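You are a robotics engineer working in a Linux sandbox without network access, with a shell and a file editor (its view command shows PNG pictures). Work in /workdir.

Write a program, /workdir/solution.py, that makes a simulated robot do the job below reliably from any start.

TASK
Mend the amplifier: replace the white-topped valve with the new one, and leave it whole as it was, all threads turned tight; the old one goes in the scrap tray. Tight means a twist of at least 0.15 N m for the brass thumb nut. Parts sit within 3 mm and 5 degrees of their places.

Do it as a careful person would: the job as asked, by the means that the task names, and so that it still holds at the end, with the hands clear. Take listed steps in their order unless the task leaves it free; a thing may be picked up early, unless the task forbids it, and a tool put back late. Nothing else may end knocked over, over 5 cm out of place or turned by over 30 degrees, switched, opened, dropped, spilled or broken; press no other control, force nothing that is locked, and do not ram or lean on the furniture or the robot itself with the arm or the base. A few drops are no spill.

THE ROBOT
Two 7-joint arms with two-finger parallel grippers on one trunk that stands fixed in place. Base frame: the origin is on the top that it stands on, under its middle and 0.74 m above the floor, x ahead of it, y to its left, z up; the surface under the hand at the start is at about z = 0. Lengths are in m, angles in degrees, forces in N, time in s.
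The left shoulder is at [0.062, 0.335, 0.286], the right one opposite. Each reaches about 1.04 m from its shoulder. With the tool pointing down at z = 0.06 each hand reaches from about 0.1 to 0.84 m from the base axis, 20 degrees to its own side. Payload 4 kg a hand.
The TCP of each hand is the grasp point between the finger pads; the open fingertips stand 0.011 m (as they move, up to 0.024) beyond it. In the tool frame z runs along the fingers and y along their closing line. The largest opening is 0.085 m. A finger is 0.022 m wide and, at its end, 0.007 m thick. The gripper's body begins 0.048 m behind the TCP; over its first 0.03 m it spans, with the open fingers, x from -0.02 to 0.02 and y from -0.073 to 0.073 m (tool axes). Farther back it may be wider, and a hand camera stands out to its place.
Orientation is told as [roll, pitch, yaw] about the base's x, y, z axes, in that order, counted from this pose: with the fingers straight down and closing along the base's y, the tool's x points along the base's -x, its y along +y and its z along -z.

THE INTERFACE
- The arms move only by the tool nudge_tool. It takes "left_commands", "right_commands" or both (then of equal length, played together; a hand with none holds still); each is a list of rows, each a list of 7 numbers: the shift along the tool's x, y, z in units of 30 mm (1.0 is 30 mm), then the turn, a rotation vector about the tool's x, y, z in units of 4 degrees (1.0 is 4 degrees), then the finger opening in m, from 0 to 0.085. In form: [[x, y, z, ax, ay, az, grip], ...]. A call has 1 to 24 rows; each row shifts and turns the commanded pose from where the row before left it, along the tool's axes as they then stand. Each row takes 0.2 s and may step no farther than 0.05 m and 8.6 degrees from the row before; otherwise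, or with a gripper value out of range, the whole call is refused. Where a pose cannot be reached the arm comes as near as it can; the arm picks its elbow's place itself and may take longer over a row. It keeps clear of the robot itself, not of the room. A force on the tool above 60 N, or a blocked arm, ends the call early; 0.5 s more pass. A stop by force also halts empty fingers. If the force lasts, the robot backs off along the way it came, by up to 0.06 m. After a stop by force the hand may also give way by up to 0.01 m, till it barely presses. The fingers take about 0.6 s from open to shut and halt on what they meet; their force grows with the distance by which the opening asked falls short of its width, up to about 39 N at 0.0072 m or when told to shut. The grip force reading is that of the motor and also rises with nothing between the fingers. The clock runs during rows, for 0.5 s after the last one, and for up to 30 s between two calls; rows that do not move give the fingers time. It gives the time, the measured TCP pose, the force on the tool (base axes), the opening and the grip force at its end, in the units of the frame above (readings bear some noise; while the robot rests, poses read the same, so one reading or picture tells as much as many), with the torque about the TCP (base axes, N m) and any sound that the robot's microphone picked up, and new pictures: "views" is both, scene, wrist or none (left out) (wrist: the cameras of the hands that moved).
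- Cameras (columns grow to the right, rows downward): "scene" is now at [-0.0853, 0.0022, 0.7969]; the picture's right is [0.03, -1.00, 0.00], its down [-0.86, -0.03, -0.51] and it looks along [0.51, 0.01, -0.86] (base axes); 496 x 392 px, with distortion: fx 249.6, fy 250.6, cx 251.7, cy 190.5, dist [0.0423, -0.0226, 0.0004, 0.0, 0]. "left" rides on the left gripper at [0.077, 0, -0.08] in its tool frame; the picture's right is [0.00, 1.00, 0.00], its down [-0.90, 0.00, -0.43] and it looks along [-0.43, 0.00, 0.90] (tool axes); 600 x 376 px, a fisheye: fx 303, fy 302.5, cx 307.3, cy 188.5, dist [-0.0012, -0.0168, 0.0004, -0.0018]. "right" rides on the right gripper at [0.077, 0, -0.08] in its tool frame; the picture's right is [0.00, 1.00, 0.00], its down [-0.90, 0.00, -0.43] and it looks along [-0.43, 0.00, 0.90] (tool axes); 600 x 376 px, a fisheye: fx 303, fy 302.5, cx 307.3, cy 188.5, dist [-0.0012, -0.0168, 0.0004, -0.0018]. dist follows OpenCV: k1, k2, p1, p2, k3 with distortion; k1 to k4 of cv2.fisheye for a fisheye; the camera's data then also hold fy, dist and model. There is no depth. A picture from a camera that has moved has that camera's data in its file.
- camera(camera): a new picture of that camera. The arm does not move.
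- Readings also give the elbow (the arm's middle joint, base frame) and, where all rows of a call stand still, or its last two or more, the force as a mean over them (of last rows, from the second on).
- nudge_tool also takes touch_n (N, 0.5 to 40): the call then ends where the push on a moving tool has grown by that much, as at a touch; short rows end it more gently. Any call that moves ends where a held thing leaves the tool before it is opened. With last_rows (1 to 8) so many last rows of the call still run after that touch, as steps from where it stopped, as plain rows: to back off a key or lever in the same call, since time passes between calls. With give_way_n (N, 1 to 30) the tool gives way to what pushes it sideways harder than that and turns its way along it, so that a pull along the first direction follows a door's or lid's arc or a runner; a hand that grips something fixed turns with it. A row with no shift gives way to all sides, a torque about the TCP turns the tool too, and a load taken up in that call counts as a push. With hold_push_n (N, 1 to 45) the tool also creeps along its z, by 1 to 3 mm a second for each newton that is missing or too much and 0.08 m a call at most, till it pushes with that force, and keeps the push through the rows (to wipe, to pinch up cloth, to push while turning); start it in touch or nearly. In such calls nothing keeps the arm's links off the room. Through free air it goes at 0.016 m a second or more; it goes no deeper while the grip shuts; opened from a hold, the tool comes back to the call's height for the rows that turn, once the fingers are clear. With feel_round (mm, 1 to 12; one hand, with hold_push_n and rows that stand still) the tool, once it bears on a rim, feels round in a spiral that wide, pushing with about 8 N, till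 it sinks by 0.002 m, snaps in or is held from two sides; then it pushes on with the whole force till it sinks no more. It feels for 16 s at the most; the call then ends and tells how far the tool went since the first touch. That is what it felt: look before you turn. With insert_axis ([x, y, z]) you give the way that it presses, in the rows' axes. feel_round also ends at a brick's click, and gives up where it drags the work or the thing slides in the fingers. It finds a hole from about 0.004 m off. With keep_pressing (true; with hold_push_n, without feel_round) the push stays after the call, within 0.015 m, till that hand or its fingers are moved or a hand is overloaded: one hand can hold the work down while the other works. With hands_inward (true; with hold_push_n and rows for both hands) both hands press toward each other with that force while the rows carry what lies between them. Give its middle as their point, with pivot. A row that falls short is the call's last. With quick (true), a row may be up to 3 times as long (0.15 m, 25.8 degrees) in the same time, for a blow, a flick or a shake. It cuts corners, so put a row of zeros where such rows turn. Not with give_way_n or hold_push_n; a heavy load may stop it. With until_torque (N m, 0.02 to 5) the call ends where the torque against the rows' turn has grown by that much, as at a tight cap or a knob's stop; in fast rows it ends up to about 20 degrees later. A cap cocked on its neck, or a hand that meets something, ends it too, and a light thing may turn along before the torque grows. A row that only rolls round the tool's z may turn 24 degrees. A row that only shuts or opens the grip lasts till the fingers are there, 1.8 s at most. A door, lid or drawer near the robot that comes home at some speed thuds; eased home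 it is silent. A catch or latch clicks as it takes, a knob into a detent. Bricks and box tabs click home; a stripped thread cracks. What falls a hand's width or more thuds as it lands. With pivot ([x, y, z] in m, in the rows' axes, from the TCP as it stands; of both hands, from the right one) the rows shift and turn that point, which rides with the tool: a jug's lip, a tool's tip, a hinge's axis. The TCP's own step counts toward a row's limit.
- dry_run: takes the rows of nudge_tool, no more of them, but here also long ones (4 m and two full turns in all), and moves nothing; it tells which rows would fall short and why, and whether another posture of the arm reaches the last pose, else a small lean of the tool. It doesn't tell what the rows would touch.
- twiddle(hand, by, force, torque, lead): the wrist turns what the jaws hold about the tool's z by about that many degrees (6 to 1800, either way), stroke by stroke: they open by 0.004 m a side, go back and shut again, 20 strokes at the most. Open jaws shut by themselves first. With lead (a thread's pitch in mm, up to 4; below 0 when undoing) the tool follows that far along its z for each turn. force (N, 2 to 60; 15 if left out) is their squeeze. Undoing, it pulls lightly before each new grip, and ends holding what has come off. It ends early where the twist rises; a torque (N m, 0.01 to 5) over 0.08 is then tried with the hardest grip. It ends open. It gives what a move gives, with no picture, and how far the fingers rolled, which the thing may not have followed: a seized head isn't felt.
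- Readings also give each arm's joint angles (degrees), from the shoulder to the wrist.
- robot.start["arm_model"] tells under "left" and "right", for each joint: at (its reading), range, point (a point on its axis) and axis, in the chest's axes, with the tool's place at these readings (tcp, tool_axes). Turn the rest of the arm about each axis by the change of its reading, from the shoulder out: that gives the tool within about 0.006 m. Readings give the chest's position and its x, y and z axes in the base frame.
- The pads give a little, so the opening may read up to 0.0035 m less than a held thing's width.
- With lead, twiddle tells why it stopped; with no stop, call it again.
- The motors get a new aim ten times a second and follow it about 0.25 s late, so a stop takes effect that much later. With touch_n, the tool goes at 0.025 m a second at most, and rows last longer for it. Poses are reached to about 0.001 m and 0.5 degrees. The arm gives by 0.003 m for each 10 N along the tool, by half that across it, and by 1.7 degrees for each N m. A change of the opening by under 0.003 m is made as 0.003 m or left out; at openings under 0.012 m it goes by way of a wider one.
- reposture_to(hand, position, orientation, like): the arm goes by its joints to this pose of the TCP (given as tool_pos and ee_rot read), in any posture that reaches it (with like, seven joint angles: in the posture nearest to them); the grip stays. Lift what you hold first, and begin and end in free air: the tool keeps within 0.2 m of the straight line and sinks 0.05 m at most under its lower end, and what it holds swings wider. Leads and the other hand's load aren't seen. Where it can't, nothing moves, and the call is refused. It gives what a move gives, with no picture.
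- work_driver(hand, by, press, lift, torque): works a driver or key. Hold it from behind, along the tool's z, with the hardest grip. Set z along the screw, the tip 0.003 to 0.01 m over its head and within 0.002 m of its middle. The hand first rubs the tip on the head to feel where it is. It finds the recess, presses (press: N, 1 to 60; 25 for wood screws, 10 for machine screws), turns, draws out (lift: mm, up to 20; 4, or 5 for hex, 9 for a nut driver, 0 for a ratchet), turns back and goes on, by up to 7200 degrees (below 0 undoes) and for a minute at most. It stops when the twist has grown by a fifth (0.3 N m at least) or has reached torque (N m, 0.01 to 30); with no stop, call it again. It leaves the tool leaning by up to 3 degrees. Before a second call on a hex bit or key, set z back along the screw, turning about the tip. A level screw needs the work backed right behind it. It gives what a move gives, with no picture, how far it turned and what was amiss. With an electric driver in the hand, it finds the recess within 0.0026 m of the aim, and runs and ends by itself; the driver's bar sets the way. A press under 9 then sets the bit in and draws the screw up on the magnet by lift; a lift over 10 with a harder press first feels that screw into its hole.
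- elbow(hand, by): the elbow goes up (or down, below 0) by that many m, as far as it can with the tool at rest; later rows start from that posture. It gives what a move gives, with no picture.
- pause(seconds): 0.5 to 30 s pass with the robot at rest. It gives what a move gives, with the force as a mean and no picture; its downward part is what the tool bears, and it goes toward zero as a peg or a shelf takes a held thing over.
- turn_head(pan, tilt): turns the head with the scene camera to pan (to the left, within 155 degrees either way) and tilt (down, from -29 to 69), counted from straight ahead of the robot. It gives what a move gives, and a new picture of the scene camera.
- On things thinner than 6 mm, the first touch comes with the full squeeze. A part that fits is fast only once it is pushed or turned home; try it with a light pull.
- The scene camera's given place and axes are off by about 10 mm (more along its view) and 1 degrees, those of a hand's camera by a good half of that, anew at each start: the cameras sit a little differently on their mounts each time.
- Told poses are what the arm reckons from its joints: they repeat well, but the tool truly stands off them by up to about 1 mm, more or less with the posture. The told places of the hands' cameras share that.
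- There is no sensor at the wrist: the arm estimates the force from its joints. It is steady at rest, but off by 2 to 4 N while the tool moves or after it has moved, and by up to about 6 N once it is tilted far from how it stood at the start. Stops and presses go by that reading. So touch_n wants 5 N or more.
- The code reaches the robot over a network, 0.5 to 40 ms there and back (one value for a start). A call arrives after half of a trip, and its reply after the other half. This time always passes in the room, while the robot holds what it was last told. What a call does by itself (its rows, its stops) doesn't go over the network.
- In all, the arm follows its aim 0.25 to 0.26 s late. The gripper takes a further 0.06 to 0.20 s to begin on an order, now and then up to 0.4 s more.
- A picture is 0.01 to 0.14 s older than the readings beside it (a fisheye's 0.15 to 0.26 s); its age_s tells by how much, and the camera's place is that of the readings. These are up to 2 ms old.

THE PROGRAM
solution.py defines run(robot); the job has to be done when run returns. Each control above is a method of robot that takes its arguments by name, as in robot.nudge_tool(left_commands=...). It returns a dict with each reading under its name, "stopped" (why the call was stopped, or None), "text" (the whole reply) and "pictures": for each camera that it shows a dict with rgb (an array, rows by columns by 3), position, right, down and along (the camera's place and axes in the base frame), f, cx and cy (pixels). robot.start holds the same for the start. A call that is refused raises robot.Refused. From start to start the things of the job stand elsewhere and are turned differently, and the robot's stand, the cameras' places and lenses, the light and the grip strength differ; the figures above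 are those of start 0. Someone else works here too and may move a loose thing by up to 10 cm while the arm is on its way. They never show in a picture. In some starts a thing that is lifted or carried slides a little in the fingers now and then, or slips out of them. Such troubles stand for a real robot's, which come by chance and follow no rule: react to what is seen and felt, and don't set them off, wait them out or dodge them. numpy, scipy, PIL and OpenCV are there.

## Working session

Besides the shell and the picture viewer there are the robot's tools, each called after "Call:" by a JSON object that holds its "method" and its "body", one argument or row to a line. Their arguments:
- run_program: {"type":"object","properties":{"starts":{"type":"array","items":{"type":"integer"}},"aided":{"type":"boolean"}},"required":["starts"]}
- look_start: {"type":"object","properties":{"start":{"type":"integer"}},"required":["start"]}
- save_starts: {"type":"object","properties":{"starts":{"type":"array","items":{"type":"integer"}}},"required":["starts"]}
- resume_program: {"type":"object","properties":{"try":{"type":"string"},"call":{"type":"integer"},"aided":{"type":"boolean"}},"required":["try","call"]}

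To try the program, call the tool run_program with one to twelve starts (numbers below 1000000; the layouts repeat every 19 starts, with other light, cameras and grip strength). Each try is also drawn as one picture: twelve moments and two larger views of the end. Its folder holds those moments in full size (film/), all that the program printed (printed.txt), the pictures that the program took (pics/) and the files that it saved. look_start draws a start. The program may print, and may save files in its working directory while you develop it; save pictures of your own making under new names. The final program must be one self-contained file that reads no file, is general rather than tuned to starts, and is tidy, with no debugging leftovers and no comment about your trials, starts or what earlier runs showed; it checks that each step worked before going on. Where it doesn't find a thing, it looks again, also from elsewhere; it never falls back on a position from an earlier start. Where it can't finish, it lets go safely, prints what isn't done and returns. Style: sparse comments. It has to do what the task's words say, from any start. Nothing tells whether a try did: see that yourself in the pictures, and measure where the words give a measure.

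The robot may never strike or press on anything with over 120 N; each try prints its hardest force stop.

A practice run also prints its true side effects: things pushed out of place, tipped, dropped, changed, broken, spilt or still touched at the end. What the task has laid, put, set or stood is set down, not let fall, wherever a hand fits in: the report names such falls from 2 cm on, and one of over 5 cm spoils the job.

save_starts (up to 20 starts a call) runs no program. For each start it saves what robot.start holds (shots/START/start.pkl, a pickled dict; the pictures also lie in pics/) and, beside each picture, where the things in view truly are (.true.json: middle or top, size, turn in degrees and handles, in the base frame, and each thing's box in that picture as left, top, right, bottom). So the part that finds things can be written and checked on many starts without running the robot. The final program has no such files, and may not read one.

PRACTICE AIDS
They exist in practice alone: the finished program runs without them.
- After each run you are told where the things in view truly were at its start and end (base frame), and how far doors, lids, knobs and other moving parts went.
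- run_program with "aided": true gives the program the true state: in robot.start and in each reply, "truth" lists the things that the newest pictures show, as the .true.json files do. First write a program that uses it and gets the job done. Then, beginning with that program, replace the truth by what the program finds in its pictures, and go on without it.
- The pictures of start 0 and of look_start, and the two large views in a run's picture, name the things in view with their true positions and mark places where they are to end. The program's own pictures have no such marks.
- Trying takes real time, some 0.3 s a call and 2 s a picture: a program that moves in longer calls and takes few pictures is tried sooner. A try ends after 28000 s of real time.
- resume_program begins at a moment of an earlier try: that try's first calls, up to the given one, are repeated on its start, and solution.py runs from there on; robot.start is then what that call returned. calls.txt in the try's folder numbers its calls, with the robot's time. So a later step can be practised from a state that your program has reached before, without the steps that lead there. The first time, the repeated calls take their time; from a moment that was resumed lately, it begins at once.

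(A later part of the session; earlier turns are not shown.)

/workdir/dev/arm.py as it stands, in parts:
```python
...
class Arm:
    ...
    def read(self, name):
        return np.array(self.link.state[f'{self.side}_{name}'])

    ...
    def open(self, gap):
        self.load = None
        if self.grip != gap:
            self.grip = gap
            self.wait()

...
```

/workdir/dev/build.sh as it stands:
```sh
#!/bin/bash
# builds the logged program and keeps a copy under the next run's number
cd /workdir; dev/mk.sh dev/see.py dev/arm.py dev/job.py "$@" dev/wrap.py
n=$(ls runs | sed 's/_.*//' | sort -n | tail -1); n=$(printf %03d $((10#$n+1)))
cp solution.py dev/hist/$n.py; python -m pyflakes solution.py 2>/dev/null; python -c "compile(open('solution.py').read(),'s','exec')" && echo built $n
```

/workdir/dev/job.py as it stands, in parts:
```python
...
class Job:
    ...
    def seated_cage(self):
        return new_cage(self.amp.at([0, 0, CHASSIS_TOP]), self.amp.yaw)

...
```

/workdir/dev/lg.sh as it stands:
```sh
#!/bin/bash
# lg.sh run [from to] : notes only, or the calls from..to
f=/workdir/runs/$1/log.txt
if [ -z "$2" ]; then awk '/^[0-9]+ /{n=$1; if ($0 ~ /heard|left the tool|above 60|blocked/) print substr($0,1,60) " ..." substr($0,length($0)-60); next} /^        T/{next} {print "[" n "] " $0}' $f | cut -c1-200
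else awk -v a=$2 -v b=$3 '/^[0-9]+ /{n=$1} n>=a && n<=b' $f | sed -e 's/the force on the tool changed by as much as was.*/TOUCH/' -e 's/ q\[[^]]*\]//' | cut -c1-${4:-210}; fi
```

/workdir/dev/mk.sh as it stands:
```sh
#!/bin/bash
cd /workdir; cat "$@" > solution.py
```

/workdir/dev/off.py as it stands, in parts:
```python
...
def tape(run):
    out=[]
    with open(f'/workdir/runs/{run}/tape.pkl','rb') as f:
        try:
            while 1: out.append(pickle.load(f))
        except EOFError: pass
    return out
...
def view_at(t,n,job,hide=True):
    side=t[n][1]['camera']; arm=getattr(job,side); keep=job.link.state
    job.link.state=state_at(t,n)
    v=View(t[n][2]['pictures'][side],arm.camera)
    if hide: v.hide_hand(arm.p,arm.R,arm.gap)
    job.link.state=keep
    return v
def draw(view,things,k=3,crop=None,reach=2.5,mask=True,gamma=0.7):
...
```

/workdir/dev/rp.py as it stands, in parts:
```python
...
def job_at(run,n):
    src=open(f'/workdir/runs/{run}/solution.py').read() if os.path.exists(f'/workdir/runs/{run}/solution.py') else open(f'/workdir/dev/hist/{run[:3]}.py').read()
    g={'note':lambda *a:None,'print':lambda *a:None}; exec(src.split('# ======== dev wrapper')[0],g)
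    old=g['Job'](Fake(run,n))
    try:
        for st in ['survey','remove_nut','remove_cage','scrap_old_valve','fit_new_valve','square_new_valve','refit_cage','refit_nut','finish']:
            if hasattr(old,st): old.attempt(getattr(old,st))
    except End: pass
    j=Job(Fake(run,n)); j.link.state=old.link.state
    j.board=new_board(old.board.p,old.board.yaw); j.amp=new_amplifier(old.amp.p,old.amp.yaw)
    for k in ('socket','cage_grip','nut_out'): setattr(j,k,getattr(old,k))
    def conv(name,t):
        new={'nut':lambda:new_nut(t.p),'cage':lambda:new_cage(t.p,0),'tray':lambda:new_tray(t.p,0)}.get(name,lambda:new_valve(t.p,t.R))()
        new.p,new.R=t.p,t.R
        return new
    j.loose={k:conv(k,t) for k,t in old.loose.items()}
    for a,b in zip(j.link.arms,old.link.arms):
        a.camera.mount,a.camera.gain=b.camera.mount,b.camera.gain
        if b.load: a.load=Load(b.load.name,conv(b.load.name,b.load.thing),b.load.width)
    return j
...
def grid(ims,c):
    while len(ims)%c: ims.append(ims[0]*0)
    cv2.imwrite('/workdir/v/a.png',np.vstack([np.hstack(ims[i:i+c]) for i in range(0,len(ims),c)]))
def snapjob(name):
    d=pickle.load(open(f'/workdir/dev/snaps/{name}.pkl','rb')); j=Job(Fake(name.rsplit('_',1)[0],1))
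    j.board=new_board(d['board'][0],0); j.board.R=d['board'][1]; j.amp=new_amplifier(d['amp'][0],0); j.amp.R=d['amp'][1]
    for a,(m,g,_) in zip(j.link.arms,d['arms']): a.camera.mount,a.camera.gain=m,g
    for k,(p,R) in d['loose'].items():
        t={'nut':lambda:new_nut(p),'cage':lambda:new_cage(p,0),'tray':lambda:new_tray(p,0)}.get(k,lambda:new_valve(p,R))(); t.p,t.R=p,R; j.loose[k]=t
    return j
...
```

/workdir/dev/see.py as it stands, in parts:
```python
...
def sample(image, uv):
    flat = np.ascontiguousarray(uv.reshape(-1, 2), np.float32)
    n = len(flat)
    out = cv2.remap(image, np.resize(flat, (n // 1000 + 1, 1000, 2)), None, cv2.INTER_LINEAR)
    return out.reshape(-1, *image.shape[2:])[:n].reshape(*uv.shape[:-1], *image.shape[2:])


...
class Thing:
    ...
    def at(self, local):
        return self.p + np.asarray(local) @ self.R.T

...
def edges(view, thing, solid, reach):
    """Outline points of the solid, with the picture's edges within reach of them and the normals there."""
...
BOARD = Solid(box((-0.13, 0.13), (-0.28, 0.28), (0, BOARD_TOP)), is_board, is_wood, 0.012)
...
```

```bash
cd /workdir; dev/build.sh; cat dev/stats.py
```

```text
built 052
import sys,re,glob,numpy as np,collections
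D=collections.defaultdict(list)
num=lambda l:[float(x) for x in re.findall(r'-?\d+\.?\d*(?:e-?\d+)?',l.replace('float32','').replace('float64',''))]
for pat in sys.argv[1:]:
  for f in sorted(glob.glob(f'/workdir/runs/{pat}*/log.txt')):
    L=open(f).read().split('\n'); ctx=''; best=None; run=f.split('/')[-2]
    for l in L:
        if re.match(r'\d+ ',l): ctx=l; continue
        v=num(l); add=lambda k,x:D[k].append((x,run+':'+ctx.split(' ')[0]))
        if l.startswith('best ['): best=v[4]
        elif l.startswith('found '): add('share '+re.match(r'found ([a-z ]+)',l)[1],best)
        elif l.startswith('amp ['): add('share amp',best)
        elif l.startswith('valve ['): add('share valve close',best)
        elif l.startswith('close ['):
            k='tray' if 'scrap' in ctx else 'cage' if 'cage' in ctx else 'nut'
            add('close shift '+k,np.hypot(v[0],v[1])*1000); add('close share '+k,v[-1])
        elif l.startswith('cage gaps'): add('gaps on' if v[0]<0.35 else 'gaps off',v[0])
        elif l.startswith('cage ['): add('cage z',v[2]*1000)
        elif l.startswith('nut ['): add('nut on' if v[-1]>0.4 else 'nut off',v[-1])
        elif l.startswith('domes'): add('dome ratio',v[1]/v[0]); add('dome white',v[1])
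        elif l.startswith('red behind'): add('behind stands' if v[0]<0.3 else 'behind empty',v[0])
        elif l.startswith('top level'): add(re.match(r'[a-z ]+',l)[0],v[0])
        elif l.startswith('dark in'): add('dark in tray',v[0])
        elif l.startswith('amp still'): add('amp still',v[0])
        elif l.startswith('nut out'): add('nut out',v[0])
        elif l.startswith('lying place'): add('lying place',v[0])
        elif l.startswith('ridge'): add('ridge seated' if 'key_error' in ctx else 'ridge held',v[0])
        elif l.startswith('held'): add('held support',num(l.split('] ')[2])[-2] if 0 else num(l)[-5])
        elif l.startswith('calibrate'): add('cal board',v[0]); add('cal chassis',v[1]); add('cal nut',v[3])
for k in sorted(D):
    x=sorted(D[k]); print(f'{k:22s} n={len(x):3d} min {x[0][0]:.2f} ({x[0][1]}) 10% {x[len(x)//10][0]:.2f} med {x[len(x)//2][0]:.2f} max {x[-1][0]:.2f} ({x[-1][1]})')
```

Call:
{"method": "run_program", "body": {
  "starts": [110,111,112,113,114,115,116,117,118,119,120,121],
  "aided": true
}}

```text
start 110: the program ran to its end; ended at 863 s after 387 calls; force stops 0; side effects: none; picture: runs/052_start110/film.png
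truly, at the start (base frame, m): black valve cage middle [0.271, 0.04, 0.105], turned -90.0 degrees; valve middle [0.271, 0.074, 0.097], turned -90.0 degrees; valve middle [0.305, -0.219, 0.025], turned 87.0 degrees; brass thumb nut middle [0.271, 0.04, 0.152], turned -90.0 degrees; white-topped valve middle [0.271, 0.006, 0.097], turned -90.0 degrees; scrap tray top [0.235, 0.245, 0.013], turned -90.0 degrees; amplifier leaflet middle [0.553, 0.092, 0.133], turned -91.0 degrees; valve amplifier middle [0.299, 0.04, 0.084], turned -90.0 degrees; scrap tray middle [0.235, 0.245, 0.021], turned -90.0 degrees; blue parts board middle [0.295, 0.04, 0.013], turned -90.0 degrees
truly, at the end (base frame, m): black valve cage middle [0.27, 0.039, 0.105], turned -90.0 degrees; valve middle [0.271, 0.074, 0.097], turned -90.0 degrees; valve middle [0.271, 0.006, 0.097], turned -89.0 degrees; brass thumb nut middle [0.271, 0.04, 0.151], turned 103.0 degrees; white-topped valve middle [0.232, 0.242, 0.028], turned 16.0 degrees; scrap tray top [0.235, 0.245, 0.013], turned -90.0 degrees; valve amplifier middle [0.299, 0.04, 0.084], turned -90.0 degrees; blue parts board middle [0.295, 0.04, 0.013], turned -90.0 degrees; scrap tray middle [0.235, 0.245, 0.021], turned -90.0 degrees; amplifier leaflet middle [0.553, 0.092, 0.133], turned -91.0 degrees
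Done.

start 111: the program ran to its end; ended at 901 s after 408 calls; force stops 0; side effects: none; picture: runs/052_start111/film.png
truly, at the start (base frame, m): black valve cage middle [0.271, 0.04, 0.105], turned -90.0 degrees; valve middle [0.271, 0.074, 0.097], turned -90.0 degrees; valve middle [0.253, -0.228, 0.024], turned 56.0 degrees; brass thumb nut middle [0.271, 0.04, 0.152], turned -90.0 degrees; white-topped valve middle [0.271, 0.006, 0.097], turned -90.0 degrees; scrap tray top [0.235, 0.245, 0.013], turned -90.0 degrees; amplifier leaflet middle [0.551, 0.06, 0.133], turned -89.0 degrees; valve amplifier middle [0.299, 0.04, 0.084], turned -90.0 degrees; scrap tray middle [0.235, 0.245, 0.021], turned -90.0 degrees; blue parts board middle [0.295, 0.04, 0.013], turned -90.0 degrees
truly, at the end (base frame, m): black valve cage middle [0.272, 0.039, 0.105], turned -90.0 degrees; valve middle [0.271, 0.074, 0.097], turned -90.0 degrees; valve middle [0.271, 0.006, 0.097], turned -89.0 degrees; brass thumb nut middle [0.271, 0.04, 0.151], turned 106.0 degrees; white-topped valve middle [0.232, 0.248, 0.028], turned 16.0 degrees; scrap tray top [0.235, 0.245, 0.013], turned -90.0 degrees; valve amplifier middle [0.299, 0.04, 0.084], turned -90.0 degrees; blue parts board middle [0.295, 0.04, 0.013], turned -90.0 degrees; amplifier leaflet middle [0.551, 0.06, 0.133], turned -89.0 degrees; scrap tray middle [0.235, 0.245, 0.021], turned -90.0 degrees
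Done.

start 112: the program ran to its end; ended at 1035 s after 491 calls; force stops 0; side effects: none; picture: runs/052_start112/film.png
truly, at the start (base frame, m): black valve cage middle [0.321, -0.01, 0.105], turned -90.0 degrees; valve middle [0.321, 0.024, 0.097], turned -90.0 degrees; valve middle [0.186, -0.245, 0.015], turned 157.0 degrees; brass thumb nut middle [0.321, -0.01, 0.152], turned -90.0 degrees; white-topped valve middle [0.321, -0.044, 0.097], turned -90.0 degrees; scrap tray top [0.285, 0.195, 0.013], turned -90.0 degrees; valve amplifier middle [0.349, -0.01, 0.084], turned -90.0 degrees; scrap tray middle [0.285, 0.195, 0.021], turned -90.0 degrees; amplifier leaflet middle [0.596, -0.003, 0.133], turned -89.0 degrees; blue parts board middle [0.345, -0.01, 0.013], turned -90.0 degrees
truly, at the end (base frame, m): black valve cage middle [0.322, -0.011, 0.105], turned -90.0 degrees; valve middle [0.321, 0.024, 0.097], turned -90.0 degrees; valve middle [0.321, -0.044, 0.097], turned -90.0 degrees; brass thumb nut middle [0.321, -0.01, 0.151], turned -125.0 degrees; white-topped valve middle [0.286, 0.192, 0.028], turned 15.0 degrees; scrap tray top [0.285, 0.195, 0.013], turned -90.0 degrees; valve amplifier middle [0.349, -0.01, 0.084], turned -90.0 degrees; blue parts board middle [0.345, -0.01, 0.013], turned -90.0 degrees; amplifier leaflet middle [0.596, -0.003, 0.133], turned -89.0 degrees; scrap tray middle [0.285, 0.195, 0.021], turned -90.0 degrees
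remove_nut: the nut slipped out of the left hand
refit_nut: the nut is not where it was
refit_nut: the nut slipped out of the right hand
Done.

start 113: the program ran to its end; ended at 1069 s after 517 calls; force stops 0; side effects: none; picture: runs/052_start113/film.png
truly, at the start (base frame, m): black valve cage middle [0.221, -0.01, 0.105], turned -90.0 degrees; valve middle [0.221, 0.024, 0.097], turned -90.0 degrees; valve middle [0.248, -0.22, 0.025], turned 68.0 degrees; brass thumb nut middle [0.221, -0.01, 0.152], turned -90.0 degrees; white-topped valve middle [0.221, -0.044, 0.097], turned -90.0 degrees; scrap tray top [0.185, 0.195, 0.013], turned -90.0 degrees; amplifier leaflet middle [0.49, -0.036, 0.133], turned -91.0 degrees; valve amplifier middle [0.249, -0.01, 0.084], turned -90.0 degrees; blue parts board middle [0.245, -0.01, 0.013], turned -90.0 degrees
truly, at the end (base frame, m): black valve cage middle [0.221, -0.009, 0.105], turned -89.0 degrees; valve middle [0.221, 0.024, 0.097], turned -90.0 degrees; valve middle [0.221, -0.044, 0.097], turned -91.0 degrees; brass thumb nut middle [0.221, -0.01, 0.151], turned 85.0 degrees; white-topped valve middle [0.183, 0.201, 0.028], turned 3.0 degrees; scrap tray top [0.185, 0.195, 0.013], turned -90.0 degrees; valve amplifier middle [0.249, -0.01, 0.084], turned -90.0 degrees; blue parts board middle [0.245, -0.01, 0.013], turned -90.0 degrees; amplifier leaflet middle [0.49, -0.036, 0.133], turned -91.0 degrees; scrap tray middle [0.185, 0.195, 0.021], turned -90.0 degrees
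remove_cage: the cage slipped out of the left hand
remove_cage: the cage slipped out of the left hand
refit_cage: the fingers met something beside the cage
refit_cage: the fingers met something beside the cage
Done.

start 114: the program ran to its end; ended at 909 s after 415 calls; force stops 0; side effects: none; picture: runs/052_start114/film.png
truly, at the start (base frame, m): black valve cage middle [0.321, -0.01, 0.105], turned -90.0 degrees; valve middle [0.321, 0.024, 0.097], turned -90.0 degrees; valve middle [0.323, -0.226, 0.025], turned 68.0 degrees; brass thumb nut middle [0.321, -0.01, 0.152], turned -90.0 degrees; white-topped valve middle [0.321, -0.044, 0.097], turned -90.0 degrees; scrap tray top [0.285, 0.195, 0.013], turned -90.0 degrees; valve amplifier middle [0.349, -0.01, 0.084], turned -90.0 degrees; scrap tray middle [0.285, 0.195, 0.021], turned -90.0 degrees; blue parts board middle [0.345, -0.01, 0.013], turned -90.0 degrees; amplifier leaflet middle [0.6, -0.034, 0.133], turned -88.0 degrees
truly, at the end (base frame, m): black valve cage middle [0.322, -0.009, 0.105], turned -90.0 degrees; valve middle [0.321, 0.024, 0.097], turned -90.0 degrees; valve middle [0.321, -0.044, 0.097], turned -90.0 degrees; brass thumb nut middle [0.321, -0.01, 0.151], turned 103.0 degrees; white-topped valve middle [0.284, 0.193, 0.028], turned 16.0 degrees; scrap tray top [0.285, 0.195, 0.013], turned -90.0 degrees; valve amplifier middle [0.349, -0.01, 0.084], turned -90.0 degrees; blue parts board middle [0.345, -0.01, 0.013], turned -90.0 degrees; amplifier leaflet middle [0.6, -0.034, 0.133], turned -88.0 degrees; scrap tray middle [0.285, 0.195, 0.021], turned -90.0 degrees
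scrap_old_valve: the tray is not where it was
scrap_old_valve: the tray is not where it was
Done.

start 115: the program ran to its end; ended at 965 s after 452 calls; force stops 0; side effects: none; picture: runs/052_start115/film.png
truly, at the start (base frame, m): black valve cage middle [0.321, 0.09, 0.105], turned -90.0 degrees; valve middle [0.321, 0.124, 0.097], turned -90.0 degrees; valve middle [0.269, -0.175, 0.025], turned 51.0 degrees; brass thumb nut middle [0.321, 0.09, 0.152], turned -90.0 degrees; white-topped valve middle [0.321, 0.056, 0.097], turned -90.0 degrees; scrap tray top [0.285, 0.295, 0.013], turned -90.0 degrees; valve amplifier middle [0.349, 0.09, 0.084], turned -90.0 degrees; blue parts board middle [0.345, 0.09, 0.013], turned -90.0 degrees; amplifier leaflet middle [0.607, 0.081, 0.133], turned -92.0 degrees; scrap tray middle [0.285, 0.295, 0.021], turned -90.0 degrees
truly, at the end (base frame, m): black valve cage middle [0.321, 0.09, 0.105], turned -90.0 degrees; valve middle [0.321, 0.124, 0.097], turned -90.0 degrees; valve middle [0.321, 0.056, 0.097], turned -91.0 degrees; brass thumb nut middle [0.321, 0.09, 0.151], turned 91.0 degrees; white-topped valve middle [0.287, 0.293, 0.028], turned 16.0 degrees; scrap tray top [0.285, 0.295, 0.013], turned -90.0 degrees; valve amplifier middle [0.349, 0.09, 0.084], turned -90.0 degrees; blue parts board middle [0.345, 0.09, 0.013], turned -90.0 degrees; scrap tray middle [0.285, 0.295, 0.021], turned -90.0 degrees; amplifier leaflet middle [0.607, 0.081, 0.133], turned -92.0 degrees
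remove_cage: the cage slipped out of the left hand
Done.

start 116: the program ran to its end; ended at 948 s after 495 calls; force stops 0; side effects: none; picture: runs/052_start116/film.png
truly, at the start (base frame, m): black valve cage middle [0.271, 0.04, 0.105], turned -90.0 degrees; valve middle [0.271, 0.074, 0.097], turned -90.0 degrees; valve middle [0.218, -0.234, 0.024], turned -22.0 degrees; brass thumb nut middle [0.271, 0.04, 0.152], turned -90.0 degrees; white-topped valve middle [0.271, 0.006, 0.097], turned -90.0 degrees; scrap tray top [0.235, 0.245, 0.013], turned -90.0 degrees; valve amplifier middle [0.299, 0.04, 0.084], turned -90.0 degrees; amplifier leaflet middle [0.553, 0.056, 0.133], turned -94.0 degrees; scrap tray middle [0.235, 0.245, 0.021], turned -90.0 degrees; blue parts board middle [0.295, 0.04, 0.013], turned -90.0 degrees
truly, at the end (base frame, m): black valve cage middle [0.271, 0.04, 0.105], turned -90.0 degrees; valve middle [0.271, 0.074, 0.097], turned -90.0 degrees; valve middle [0.235, -0.233, 0.023], turned 2.0 degrees; brass thumb nut middle [0.344, -0.15, 0.016], turned -10.0 degrees; white-topped valve middle [0.271, 0.006, 0.097], turned -90.0 degrees; scrap tray top [0.235, 0.245, 0.013], turned -90.0 degrees
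remove_cage: the cage was not found
remove_cage: the cage was not found
remove_cage: the cage was not found
remove_cage: the cage was not found
remove_cage: the cage was not found
remove_cage: the cage was not found
Not done: remove cage, scrap old valve, fit new valve, square new valve, refit cage, refit nut, withdraw

start 117: the program ran to its end; ended at 938 s after 442 calls; force stops 0; side effects: none; picture: runs/052_start117/film.png
truly, at the start (base frame, m): black valve cage middle [0.221, -0.01, 0.105], turned -90.0 degrees; valve middle [0.221, 0.024, 0.097], turned -90.0 degrees; valve middle [0.182, -0.313, 0.019], turned -12.0 degrees; brass thumb nut middle [0.221, -0.01, 0.152], turned -90.0 degrees; white-topped valve middle [0.221, -0.044, 0.097], turned -90.0 degrees; scrap tray top [0.185, 0.195, 0.013], turned -90.0 degrees; amplifier leaflet middle [0.498, -0.012, 0.133], turned -91.0 degrees; valve amplifier middle [0.249, -0.01, 0.084], turned -90.0 degrees; scrap tray middle [0.185, 0.195, 0.021], turned -90.0 degrees; blue parts board middle [0.245, -0.01, 0.013], turned -90.0 degrees
truly, at the end (base frame, m): black valve cage middle [0.221, -0.01, 0.105], turned -90.0 degrees; valve middle [0.221, 0.024, 0.097], turned -90.0 degrees; valve middle [0.221, -0.044, 0.097], turned -88.0 degrees; brass thumb nut middle [0.221, -0.01, 0.151], turned 90.0 degrees; white-topped valve middle [0.183, 0.195, 0.028], turned 3.0 degrees; scrap tray top [0.185, 0.195, 0.013], turned -90.0 degrees; valve amplifier middle [0.249, -0.01, 0.084], turned -90.0 degrees; blue parts board middle [0.245, -0.01, 0.013], turned -90.0 degrees; amplifier leaflet middle [0.498, -0.012, 0.133], turned -91.0 degrees; scrap tray middle [0.185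, 0.195, 0.021], turned -90.0 degrees
remove_nut: the nut slipped out of the left hand
refit_nut: the nut slipped out of the left hand
Done.

start 118: the program ran to its end; ended at 894 s after 409 calls; force stops 0; side effects: none; picture: runs/052_start118/film.png
truly, at the start (base frame, m): black valve cage middle [0.321, -0.01, 0.105], turned -90.0 degrees; valve middle [0.321, 0.024, 0.097], turned -90.0 degrees; valve middle [0.151, -0.24, 0.015], turned 26.0 degrees; brass thumb nut middle [0.321, -0.01, 0.152], turned -90.0 degrees; white-topped valve middle [0.321, -0.044, 0.097], turned -90.0 degrees; scrap tray top [0.285, 0.195, 0.013], turned -90.0 degrees; valve amplifier middle [0.349, -0.01, 0.084], turned -90.0 degrees; scrap tray middle [0.285, 0.195, 0.021], turned -90.0 degrees; amplifier leaflet middle [0.611, -0.092, 0.133], turned -90.0 degrees
truly, at the end (base frame, m): black valve cage middle [0.322, -0.011, 0.105], turned -90.0 degrees; valve middle [0.321, 0.024, 0.097], turned -90.0 degrees; valve middle [0.321, -0.044, 0.097], turned -90.0 degrees; brass thumb nut middle [0.321, -0.01, 0.151], turned 96.0 degrees; white-topped valve middle [0.283, 0.193, 0.028], turned 16.0 degrees; scrap tray top [0.285, 0.195, 0.013], turned -90.0 degrees; valve amplifier middle [0.349, -0.01, 0.084], turned -90.0 degrees; blue parts board middle [0.345, -0.01, 0.013], turned -90.0 degrees; scrap tray middle [0.285, 0.195, 0.021], turned -90.0 degrees; amplifier leaflet middle [0.611, -0.092, 0.133], turned -90.0 degrees
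Done.

start 119: the program ran to its end; ended at 954 s after 438 calls; force stops 0; side effects: none; picture: runs/052_start119/film.png
truly, at the start (base frame, m): black valve cage middle [0.321, -0.01, 0.105], turned -90.0 degrees; valve middle [0.321, 0.024, 0.097], turned -90.0 degrees; valve middle [0.185, -0.227, 0.015], turned -24.0 degrees; brass thumb nut middle [0.321, -0.01, 0.152], turned -90.0 degrees; white-topped valve middle [0.321, -0.044, 0.097], turned -90.0 degrees; scrap tray top [0.285, 0.195, 0.013], turned -90.0 degrees; valve amplifier middle [0.349, -0.01, 0.084], turned -90.0 degrees; amplifier leaflet middle [0.603, -0.002, 0.133], turned -89.0 degrees; blue parts board middle [0.345, -0.01, 0.013], turned -90.0 degrees; scrap tray middle [0.285, 0.195, 0.021], turned -90.0 degrees
truly, at the end (base frame, m): black valve cage middle [0.321, -0.01, 0.105], turned -89.0 degrees; valve middle [0.321, 0.024, 0.097], turned -90.0 degrees; valve middle [0.321, -0.044, 0.097], turned -91.0 degrees; brass thumb nut middle [0.321, -0.01, 0.151], turned 91.0 degrees; white-topped valve middle [0.286, 0.193, 0.028], turned 15.0 degrees; scrap tray top [0.285, 0.195, 0.013], turned -90.0 degrees; valve amplifier middle [0.349, -0.01, 0.084], turned -90.0 degrees; blue parts board middle [0.345, -0.01, 0.013], turned -90.0 degrees; amplifier leaflet middle [0.603, -0.002, 0.133], turned -89.0 degrees; scrap tray middle [0.285, 0.195, 0.021], turned -90.0 degrees
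remove_cage: the cage slipped out of the left hand
fit_new_valve: reposture_to was refused: it found no way there; nothing moved
fit_new_valve: the pins do not go into the socket
Done.

start 120: the program ran to its end; ended at 414 s after 212 calls; force stops 0; side effects: none; picture: runs/052_start120/film.png
truly, at the start (base frame, m): black valve cage middle [0.221, -0.01, 0.105], turned -90.0 degrees; valve middle [0.221, 0.024, 0.097], turned -90.0 degrees; valve middle [0.278, -0.212, 0.025], turned -137.0 degrees; brass thumb nut middle [0.221, -0.01, 0.152], turned -90.0 degrees; white-topped valve middle [0.221, -0.044, 0.097], turned -90.0 degrees; scrap tray top [0.185, 0.195, 0.013], turned -90.0 degrees; amplifier leaflet middle [0.501, -0.007, 0.133], turned -91.0 degrees; valve amplifier middle [0.249, -0.01, 0.084], turned -90.0 degrees; scrap tray middle [0.185, 0.195, 0.021], turned -90.0 degrees; blue parts board middle [0.245, -0.01, 0.013], turned -90.0 degrees
truly, at the end (base frame, m): black valve cage middle [0.228, -0.012, 0.117], turned -90.0 degrees; valve middle [0.221, 0.024, 0.097], turned -90.0 degrees; valve middle [0.282, -0.217, 0.024], turned -58.0 degrees; brass thumb nut middle [0.329, -0.249, 0.016], turned -6.0 degrees; white-topped valve middle [0.221, -0.044, 0.097], turned -90.0 degrees; scrap tray top [0.185, 0.195, 0.013], turned -90.0 degrees
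remove_cage: the cage slipped out of the left hand
remove_cage: the fingers met something beside the cage
remove_cage: the fingers met something beside the cage
remove_cage: the fingers met something beside the cage
remove_cage: the fingers met something beside the cage
remove_cage: the fingers met something beside the cage
Not done: remove cage, scrap old valve, fit new valve, square new valve, refit cage, refit nut, withdraw

start 121: the program ran to its end; ended at 920 s after 423 calls; force stops 0; side effects: none; picture: runs/052_start121/film.png
truly, at the start (base frame, m): black valve cage middle [0.271, 0.04, 0.105], turned -90.0 degrees; valve middle [0.271, 0.074, 0.097], turned -90.0 degrees; valve middle [0.177, -0.204, 0.025], turned -57.0 degrees; brass thumb nut middle [0.271, 0.04, 0.152], turned -90.0 degrees; white-topped valve middle [0.271, 0.006, 0.097], turned -90.0 degrees; scrap tray top [0.235, 0.245, 0.013], turned -90.0 degrees; amplifier leaflet middle [0.563, 0.015, 0.133], turned -91.0 degrees; valve amplifier middle [0.299, 0.04, 0.084], turned -90.0 degrees; blue parts board middle [0.295, 0.04, 0.013], turned -90.0 degrees; scrap tray middle [0.235, 0.245, 0.021], turned -90.0 degrees
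truly, at the end (base frame, m): black valve cage middle [0.271, 0.04, 0.105], turned -90.0 degrees; valve middle [0.271, 0.075, 0.097], turned -90.0 degrees; valve middle [0.271, 0.007, 0.097], turned -88.0 degrees; brass thumb nut middle [0.271, 0.041, 0.151], turned 91.0 degrees; white-topped valve middle [0.237, 0.244, 0.028], turned 16.0 degrees; scrap tray top [0.235, 0.246, 0.013], turned -90.0 degrees; valve amplifier middle [0.299, 0.041, 0.084], turned -90.0 degrees; blue parts board middle [0.295, 0.041, 0.013], turned -90.0 degrees; scrap tray middle [0.235, 0.246, 0.021], turned -90.0 degrees; amplifier leaflet middle [0.563, 0.015, 0.133], turned -91.0 degrees
Done.
```

```bash
cd /workdir; python dev/stats.py 052; dev/lg.sh 052_start116 | grep -i 'cage' | head -8;  dev/lg.sh 052_start120 | grep -i 'cage\|slip\|heard' | head -24; grep 'T black' runs/052_start120/log.txt | head -20
```

```text
amp still              n= 10 min 0.49 (052_start112:358) 10% 0.52 med 0.54 max 0.59 (052_start113:443)
behind stands          n= 10 min 0.01 (052_start110:144) 10% 0.01 med 0.01 max 0.01 (052_start112:169)
cage z                 n= 29 min 56.50 (052_start120:170) 10% 63.00 med 66.90 max 73.70 (052_start119:144)
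cal board              n= 24 min 523.00 (052_start116:49) 10% 539.00 med 570.00 max 625.00 (052_start119:51)
cal chassis            n= 24 min 345.00 (052_start120:25) 10% 356.00 med 427.00 max 491.00 (052_start118:25)
cal nut                n= 24 min 101.00 (052_start120:25) 10% 111.00 med 143.00 max 172.00 (052_start119:51)
close share cage       n= 11 min 0.28 (052_start113:433) 10% 0.30 med 0.39 max 0.54 (052_start115:367)
close share nut        n= 15 min 0.00 (052_start112:389) 10% 0.90 med 1.00 max 1.00 (052_start121:379)
close share tray       n= 12 min 0.38 (052_start112:214) 10% 0.48 med 0.64 max 0.80 (052_start118:188)
close shift cage       n= 11 min 0.14 (052_start117:337) 10% 0.42 med 0.81 max 1.77 (052_start119:359)
close shift nut        n= 15 min 0.00 (052_start112:389) 10% 1.20 med 1.61 max 3.04 (052_start112:421)
close shift tray       n= 12 min 1.92 (052_start112:214) 10% 2.25 med 2.69 max 8.20 (052_start114:204)
dark in tray           n= 10 min 1.00 (052_start117:221) 10% 1.00 med 1.00 max 1.00 (052_start121:193)
dome ratio             n= 10 min 3.28 (052_start118:143) 10% 3.42 med 3.65 max 3.89 (052_start112:169)
dome white             n= 10 min 154.19 (052_start110:144) 10% 154.53 med 175.82 max 216.77 (052_start113:184)
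gaps off               n= 19 min 0.52 (052_start115:149) 10% 0.57 med 0.63 max 0.77 (052_start116:438)
gaps on                n= 29 min 0.06 (052_start115:122) 10% 0.08 med 0.10 max 0.18 (052_start120:154)
held support           n= 31 min 154.00 (052_start113:279) 10% 212.00 med 320.00 max 354.00 (052_start112:289)
lying place            n= 12 min 0.92 (052_start115:216) 10% 1.00 med 1.00 max 1.00 (052_start121:182)
nut off                n= 15 min 0.00 (052_start110:336) 10% 0.00 med 0.00 max 0.01 (052_start113:463)
nut on                 n= 22 min 0.73 (052_start117:441) 10% 0.77 med 0.85 max 0.96 (052_start115:58)
nut out                n= 10 min 0.00 (052_start111:397) 10% 0.00 med 0.00 max 0.02 (052_start113:506)
ridge held             n= 31 min 62.05 (052_start121:167) 10% 76.99 med 99.49 max 129.12 (052_start112:264)
ridge seated           n= 34 min 44.51 (052_start119:340) 10% 46.18 med 75.41 max 176.71 (052_start113:332)
share amp              n=116 min 0.23 (052_start116:182) 10% 0.27 med 0.33 max 0.48 (052_start119:327)
share cage             n= 13 min 0.48 (052_start113:390) 10% 0.51 med 0.69 max 0.72 (052_start118:320)
share new valve        n= 10 min 0.39 (052_start113:241) 10% 0.40 med 0.51 max 0.63 (052_start118:199)
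share nut              n= 15 min 1.00 (052_start110:342) 10% 1.00 med 1.00 max 1.00 (052_start121:373)
share tray             n= 12 min 0.64 (052_start114:197) 10% 0.65 med 0.82 max 0.90 (052_start118:181)
share valve close      n= 10 min 0.31 (052_start117:238) 10% 0.37 med 0.46 max 0.55 (052_start118:209)
top level new valve    n= 32 min 10.72 (052_start115:243) 10% 20.47 med 49.81 max 136.11 (052_start121:210)
[121] cage gaps 0.7631994708614367
[171] TROUBLE the cage was not found
[182] cage gaps 0.755353200500309
[236] TROUBLE the cage was not found
[246] cage gaps 0.7530929828121652
[300] TROUBLE the cage was not found
[310] cage gaps 0.760341771242851
[364] TROUBLE the cage was not found
[119] cage gaps 0.09343883240585464
[119] cage [ 0.2213 -0.0105  0.0667] -0.03586511573203455 0.3898305084745763
126 269.0 remove_cage.take_cage.back_off.move L8  [221.3,-10 ...ing left the tool; the commanded pose is now the measured one
[126] TROUBLE the cage slipped out of the left hand
[138] cage gaps 0.12417105795313539
[138] cage [ 0.2194 -0.0099  0.0679] -0.8925395283356896 0.3675496688741722
143 298.5 remove_cage.take_cage.reach_for.feel L4 {'touch_n' ...pose now lies on the row's line, as far along as the tool got
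[143] TROUBLE the fingers met something beside the cage
144 299.8 recover L4  [220.8,-9.6,214.3] [0.1,0.0,90.2] F[0. ...2] F[0.4,-1.6,-2.6] g68.0 q[66,15,3,107,-1,58,26] heard: snap
[154] cage gaps 0.17889204814210294
[154] cage [ 0.2233 -0.0095  0.057 ] 0.2619517291342672 0.25077399380804954
158 325.0 remove_cage.take_cage.reach_for.feel L10 {'touch_n ...pose now lies on the row's line, as far along as the tool got
159 326.0 remove_cage.take_cage.reach_for.feel L6 {'touch_n' ...pose now lies on the row's line, as far along as the tool got
[159] TROUBLE the fingers met something beside the cage
[170] cage gaps 0.16311433831689812
[170] cage [ 0.2226 -0.0107  0.0565] 0.16739312038066023 0.26851851851851855
174 351.5 remove_cage.take_cage.reach_for.feel L10 {'touch_n ...pose now lies on the row's line, as far along as the tool got
175 352.6 remove_cage.take_cage.reach_for.feel L6 {'touch_n' ...pose now lies on the row's line, as far along as the tool got
[175] TROUBLE the fingers met something beside the cage
[186] cage gaps 0.1641759173274522
[186] cage [ 0.2214 -0.01    0.0642] 0.44084332924448066 0.28391167192429023
[192] TROUBLE the fingers met something beside the cage
[203] cage gaps 0.15038947423879248
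[203] cage [ 0.222 -0.01   0.063] 0.4695959406803329 0.2870662460567823
        T black valve cage [221,-10,105] -90.0 0
        T black valve cage [221,-11,126] -90.0 0
        T black valve cage [223,-11,120] -91.0 12
        T black valve cage [228,-12,117] -90.0 18
        T black valve cage [228,-12,117] -90.0 19
        T black valve cage [228,-12,116] -90.0 20
        T black valve cage [227,-12,117] -90.0 19
        T black valve cage [228,-12,117] -90.0 19
        T black valve cage [228,-12,117] -89.0 18
        T black valve cage [228,-12,117] -90.0 19
```

```bash
cd /workdir; for s in 112 113 115 117 119 120; do echo "== $s"; grep -B3 -A2 'left the tool\|TROUBLE.*slip' runs/052_start$s/log.txt | grep -v '^--' | sed -e 's/ q\[[^]]*\]//' | cut -c1-150 | grep -v 'best\|^amp' | head -16; done
```

```text
== 112
104 230.2 touch_down.cross.rise.move L1  [321.4,-10.7,208.8] [-0.1,0.0,-100.8] F[-3.1,-2.2,-0.3] g25.6 
        T brass thumb nut [322,-10,188] 128.0 0
105 234.6 set_down.touch_down.cross.travel L18  [397.2,-202.4,208.6] [0.1,-0.2,122.6] F[-0.5,-0.4,1.9] g0.0 heard: thud | stopped in row 18 (left hand
        T brass thumb nut [398,-207,16] 29.0 0
TROUBLE the nut slipped out of the left hand
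106 235.9 recover L4  [397.4,-202.1,258.6] [0.0,-0.2,122.6] F[0.2,0.4,0.0] g0.0 
107 237.2 recover.open.wait L1  [397.4,-202.3,258.4] [0.0,-0.2,122.6] F[0.2,0.4,0.7] g43.6 
421  take_nut.pick_up.look.picture R 
close [-0.0029  0.0009  0.    ] 0.0 1.0
422 753.5 pick_up.take.shut.wait R1  [427.8,-239.7,36.2] [0.0,-0.3,120.1] F[-0.5,-1.0,2.2] g25.6 
423 755.2 look_round.cross.rise.move R9  [427.3,-240.3,164.2] [0.0,-0.2,120.1] F[-0.4,-0.1,-1.7] g0.0 stopped in row 6 (right hand): the held thing le
        T brass thumb nut [414,-251,16] 26.0 0
TROUBLE the nut slipped out of the right hand
424 756.5 recover R4  [427.1,-241.2,214.4] [0.0,-0.2,120.2] F[0.5,2.1,1.3] g0.0 
425 757.6 recover.open.wait R1  [427.3,-241.2,214.2] [0.1,-0.2,120.2] F[0.5,2.0,1.3] g43.6 
== 113
130 264.2 take_cage.take.shut.wait L1  [220.4,-10.4,146.6] [0.0,0.2,89.8] F[0.1,0.4,0.1] g50.0 
131 265.5 remove_cage.take_cage.back_off.move L4  [220.8,-11.2,166.9] [0.0,0.3,89.8] F[-0.7,1.1,-1.7] g50.0 
        T black valve cage [221,-11,123] -90.0 0
132 267.7 remove_cage.take_cage.back_off.move L8  [220.7,-10.5,256.1] [-0.1,0.3,89.8] F[0.1,0.9,0.0] g28.1 stopped in row 8 (left hand): the held thin
        T black valve cage [224,-10,120] -82.0 9
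TROUBLE the cage slipped out of the left hand
133 268.8 recover.open.wait L1  [220.7,-10.5,256.0] [-0.1,0.3,89.8] F[0.0,1.2,-0.1] g40.8 
        T black valve cage [224,-10,120] -83.0 9
        T black valve cage [221,-8,116] -90.0 3
151 297.9 remove_cage.take_cage.back_off.move L4  [220.1,-10.2,166.8] [0.2,0.0,90.4] F[-0.8,-0.2,-2.2] g50.0 
        T black valve cage [220,-9,137] -90.0 3
152 299.7 remove_cage.take_cage.back_off.move L8  [220.5,-10.0,236.9] [0.1,0.2,90.4] F[-0.1,0.6,0.5] g0.0 stopped in row 7 (left hand): the held thing
        T black valve cage [222,-12,120] -90.0 7
TROUBLE the cage slipped out of the left hand
153 301.0 recover L4  [220.4,-9.7,286.9] [0.1,0.1,90.4] F[-0.3,0.0,0.9] g0.0 
        T black valve cage [221,-10,120] -90.0 7
== 115
        T black valve cage [321,90,215] -90.0 0
133 281.8 set_down.touch_down.cross.travel L6  [428.2,288.3,254.9] [0.0,-0.2,89.7] F[-1.0,2.0,-0.3] g50.0 
        T black valve cage [428,288,214] -90.0 0
134 282.9 set_down.touch_down.cross.travel L3  [427.7,289.2,156.7] [-0.1,0.1,89.7] F[-1.2,0.3,0.8] g0.0 heard: thud | stopped in row 3 (left hand): th
        T black valve cage [429,290,49] -90.0 0
TROUBLE the cage slipped out of the left hand
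135 284.9 recover L4  [428.2,290.4,207.2] [-0.2,0.1,89.7] F[-1.2,0.6,1.4] g0.0 
136 286.1 recover.open.wait L1  [427.9,289.9,206.0] [-0.1,0.1,89.8] F[-1.1,1.0,1.7] g44.4 
== 117
        T brass thumb nut [221,-10,188] 126.0 0
107 227.0 set_down.touch_down.cross.travel L18  [295.8,-201.8,209.0] [-0.1,0.1,113.8] F[0.9,-0.9,0.1] g24.7 
        T brass thumb nut [297,-201,188] -6.0 0
108 228.1 set_down.touch_down.cross.travel L4  [296.1,-201.4,128.4] [-0.1,0.1,113.9] F[1.9,-0.5,0.1] g0.0 heard: thud | stopped in row 3 (left hand): 
        T brass thumb nut [297,-204,16] -6.0 0
TROUBLE the nut slipped out of the left hand
109 229.4 recover L4  [295.6,-201.5,178.5] [-0.1,0.1,113.9] F[0.7,-1.3,-1.7] g0.0 
110 230.5 recover.open.wait L1  [295.6,-201.7,178.7] [-0.1,0.1,113.9] F[0.6,-1.2,-1.4] g44.4 
376  take_nut.pick_up.look.picture L 
close [-0.0001  0.0013  0.    ] 0.0 1.0
377 671.1 pick_up.take.shut.wait L1  [246.2,-248.5,35.7] [0.1,0.0,105.2] F[1.9,-2.0,2.1] g25.2 
378 672.5 look_round.cross.rise.move L9  [246.6,-248.6,140.5] [0.1,0.0,105.1] F[1.9,0.5,0.1] g0.0 stopped in row 5 (left hand): the held thing left th
        T brass thumb nut [241,-255,16] -21.0 0
TROUBLE the nut slipped out of the left hand
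379 673.9 recover L4  [246.5,-248.1,190.7] [0.2,0.0,105.1] F[2.5,-1.9,-0.1] g0.0 
380 675.0 recover.open.wait L1  [246.3,-248.3,190.5] [0.2,-0.1,105.1] F[2.5,-2.0,0.0] g44.4 
== 119
        T black valve cage [320,-10,105] -90.0 0
132 273.4 remove_cage.take_cage.back_off.move L5  [320.1,-9.1,166.8] [0.0,0.3,90.4] F[0.8,0.0,-3.6] g49.9 
        T black valve cage [320,-10,126] -90.0 0
133 275.0 remove_cage.take_cage.back_off.move L8  [320.8,-8.6,224.8] [-0.1,0.1,90.4] F[0.8,-1.7,-1.5] g0.0 stopped in row 6 (left hand): the held thin
        T black valve cage [320,-10,120] -90.0 7
TROUBLE the cage slipped out of the left hand
134 276.3 recover L4  [320.6,-8.5,275.1] [-0.1,0.2,90.5] F[1.2,-1.0,-1.6] g0.0 
135 277.4 recover.open.wait L1  [320.5,-8.3,275.0] [-0.1,0.1,90.4] F[1.4,-1.2,-1.6] g44.5 
== 120
124 265.8 take_cage.take.shut.wait L1  [221.1,-10.5,145.7] [0.0,-0.1,90.2] F[0.9,-2.7,1.2] g50.0 
125 267.3 remove_cage.take_cage.back_off.move L5  [220.8,-10.7,166.3] [-0.1,-0.1,90.2] F[2.9,-3.1,-1.8] g50.0 
        T black valve cage [221,-11,126] -90.0 0
126 269.0 remove_cage.take_cage.back_off.move L8  [221.3,-10.4,235.1] [-0.2,0.2,90.2] F[3.6,-4.3,-4.0] g8.2 stopped in row 7 (left hand): the held thi
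        T black valve cage [223,-11,120] -91.0 12
TROUBLE the cage slipped out of the left hand
127 270.1 recover.open.wait L1  [221.3,-10.4,234.8] [-0.1,0.1,90.2] F[1.5,-3.8,-2.9] g20.1 
128 271.5 recover L4  [220.7,-9.3,285.5] [-0.2,0.2,90.2] F[0.4,-3.8,-3.1] g20.1 
```

```bash
cd /workdir; sed -i "s/'refit_nut','finish'\]/'refit_nut','finish','withdraw']/" dev/rp.py; cat dev/snap.py; for a in "052_start116 121" "052_start120 127" "052_start113 133" "052_start119 134"; do python dev/snap.py $a; done; cat > dev/t29.py <<'EOF'
exec(open('/workdir/dev/rp.py').read())
ims=[]
for snap,ns in (('052_start116_121',(118,121)),('052_start120_127',(116,119,135,138,151,154))):
    j=snapjob(snap); run=snap.rsplit('_',1)[0]; t=tape(run)
    for n in ns:
        v=view_at(t,n,j); ims.append(draw(v,[j.seated_cage()],k=2,crop=(j.amp.at([0,0,0.125]),112),gamma=1))
grid(ims,4)
EOF
python dev/t29.py
```

```text
exec(open('/workdir/dev/rp.py').read())
run,n=sys.argv[1],int(sys.argv[2]); j=job_at(run,n)
P=lambda t:(t.p,t.R)
d=dict(board=P(j.board),amp=P(j.amp),plain={k:getattr(j,k) for k in ('socket','cage_grip','nut_out')},loose={k:P(t) for k,t in j.loose.items()},
       arms=[(a.camera.mount,a.camera.gain,a.load and (a.load.name,P(a.load.thing),a.load.width)) for a in j.link.arms])
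pickle.dump(d,open(f'/workdir/dev/snaps/{run}_{n}.pkl','wb')); print(d['loose'].keys(),d['plain'],[a[2] for a in d['arms']])
dict_keys(['tray', 'new valve', 'nut']) {'socket': None, 'cage_grip': array([[-0., -1.,  0.],
       [-1.,  0.,  0.],
       [ 0.,  0., -1.]]), 'nut_out': 6.0} [None, None]
dict_keys(['tray', 'new valve', 'nut', 'cage']) {'socket': None, 'cage_grip': array([[-0., -1.,  0.],
       [-1.,  0.,  0.],
       [ 0.,  0., -1.]]), 'nut_out': 6.0} [None, None]
dict_keys(['tray', 'new valve', 'nut', 'cage']) {'socket': None, 'cage_grip': array([[-0., -1.,  0.],
       [-1.,  0.,  0.],
       [ 0.,  0., -1.]]), 'nut_out': 6.0} [None, None]
dict_keys(['tray', 'new valve', 'nut', 'cage']) {'socket': None, 'cage_grip': array([[-0., -1.,  0.],
       [-1.,  0.,  0.],
       [ 0.,  0., -1.]]), 'nut_out': 6.0} [None, None]
```

View /workdir/v/a.png

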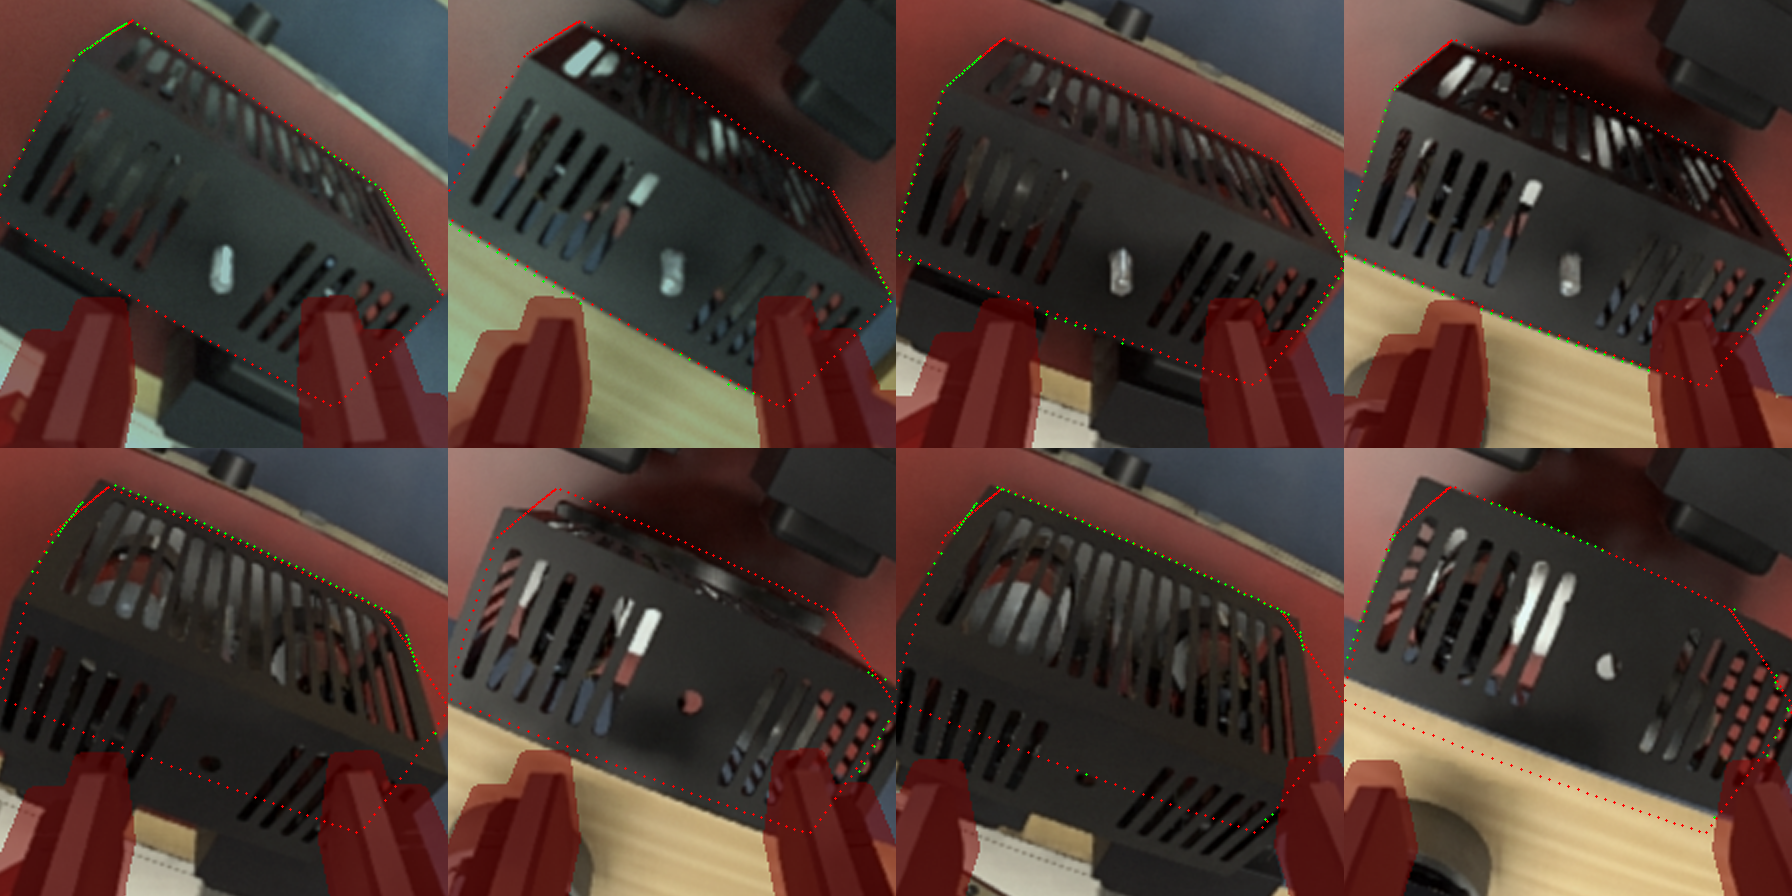

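```bash
cd /workdir; cat > dev/t30.py <<'EOF'
exec(open('/workdir/dev/rp.py').read())
j=snapjob('052_start116_121'); t=tape('052_start116')
print([a.camera.gain for a in j.link.arms])
pics=[i for i,x in enumerate(t) if i and x[0]=='camera']; print(pics[:20])
ims=[]
for n in pics[3:5]+pics[7:14]+pics[14:16]+[118]:
    v=view_at(t,n,j); raw=v.raw.astype(np.uint8)[...,::-1].copy()
    _,uv,nn=edges(v,j.board,BOARD,2.5)
    for q in uv: cv2.circle(raw,tuple(int(x) for x in q),2,(0,0,255),-1)
    if len(uv): print(n,len(uv),[np.median(sample(v.raw,uv+k*nn),0) for k in (-6,6)])
    ims.append(raw)
grid(ims,3)
EOF
python dev/t30.py; dev/lg.sh 052_start116 | head
```

```text
[array([0.6038, 0.7547, 0.7402], dtype=float32), array([0.9108, 0.927 , 0.8881], dtype=float32)]
[7, 10, 13, 16, 19, 22, 25, 31, 34, 37, 40, 43, 46, 49, 52, 55, 58, 115, 118, 121]
16 69 [array([69.9375, 76.9111, 92.5   ], dtype=float32), array([175.5098, 148.7031, 107.2539], dtype=float32)]
19 68 [array([ 78.8975,  87.7275, 104.4624], dtype=float32), array([199.4453, 171.1924, 128.5762], dtype=float32)]
31 86 [array([113.0347, 122.2783, 141.1675], dtype=float32), array([254.4888, 230.2461, 171.0796], dtype=float32)]
34 90 [array([109.9468, 117.7778, 136.2397], dtype=float32), array([254.3677, 221.7705, 162.7349], dtype=float32)]
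37 70 [array([110.5625, 117.9365, 136.0664], dtype=float32), array([254.5039, 230.8262, 171.8643], dtype=float32)]
40 70 [array([ 94.8652, 102.2002, 120.2344], dtype=float32), array([232.5312, 192.0869, 139.3291], dtype=float32)]
43 70 [array([106.6016, 115.541 , 133.9194], dtype=float32), array([254.3281, 218.5566, 160.8711], dtype=float32)]
46 70 [array([103.6953, 111.4531, 130.3809], dtype=float32), array([241.9043, 200.5801, 147.5234], dtype=float32)]
49 86 [array([112.6528, 121.5107, 141.8594], dtype=float32), array([253.9751, 227.7373, 164.2344], dtype=float32)]
52 64 [array([106.0371, 112.9453, 131.4902], dtype=float32), array([226.7695, 188.0039, 140.7656], dtype=float32)]
55 66 [array([ 97.9893, 104.2749, 123.0522], dtype=float32), array([236.4893, 196.335 , 141.4492], dtype=float32)]
118 58 [array([112.5234, 122.123 , 141.6523], dtype=float32), array([254.4551, 227.8789, 165.7656], dtype=float32)]
[25] best [0.3    0.0403 0.0325 0.2549] [0.4 0.4 0.4]
[25] calibrate [564, 450, 4, 168] [0.2714 0.0403 0.    ] 0.19634700559727897 [0.2712 0.0397 0.145 ] [-0.0001 -0.0001 -0.0112 -0.0094  0.0031 -0.0112]
[49] best [0.2998 0.0406 0.0325 0.1289] [0.36 0.35 0.35]
[49] calibrate [523, 356, 3, 150] [0.271  0.0408 0.    ] 0.09819605348843904 [0.2709 0.0407 0.145 ] [ 0.0046  0.0002  0.0036  0.0114 -0.0034  0.0092]
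[49] best [0.2343 0.247  0.0165 0.8226] [0.84 0.83 0.82 0.82 0.82 0.63 0.45 0.45 0.44]
[49] valve spots [0.1, 0.04, 0.1, 0.04]
[49] best None []
[49] valve spots [0.11, 0.65, 0.0, 0.92]
[49] best [ 0.2183 -0.235   0.0233  0.    ] [0.38]
[49] top level new valve 35.9228146870931
```

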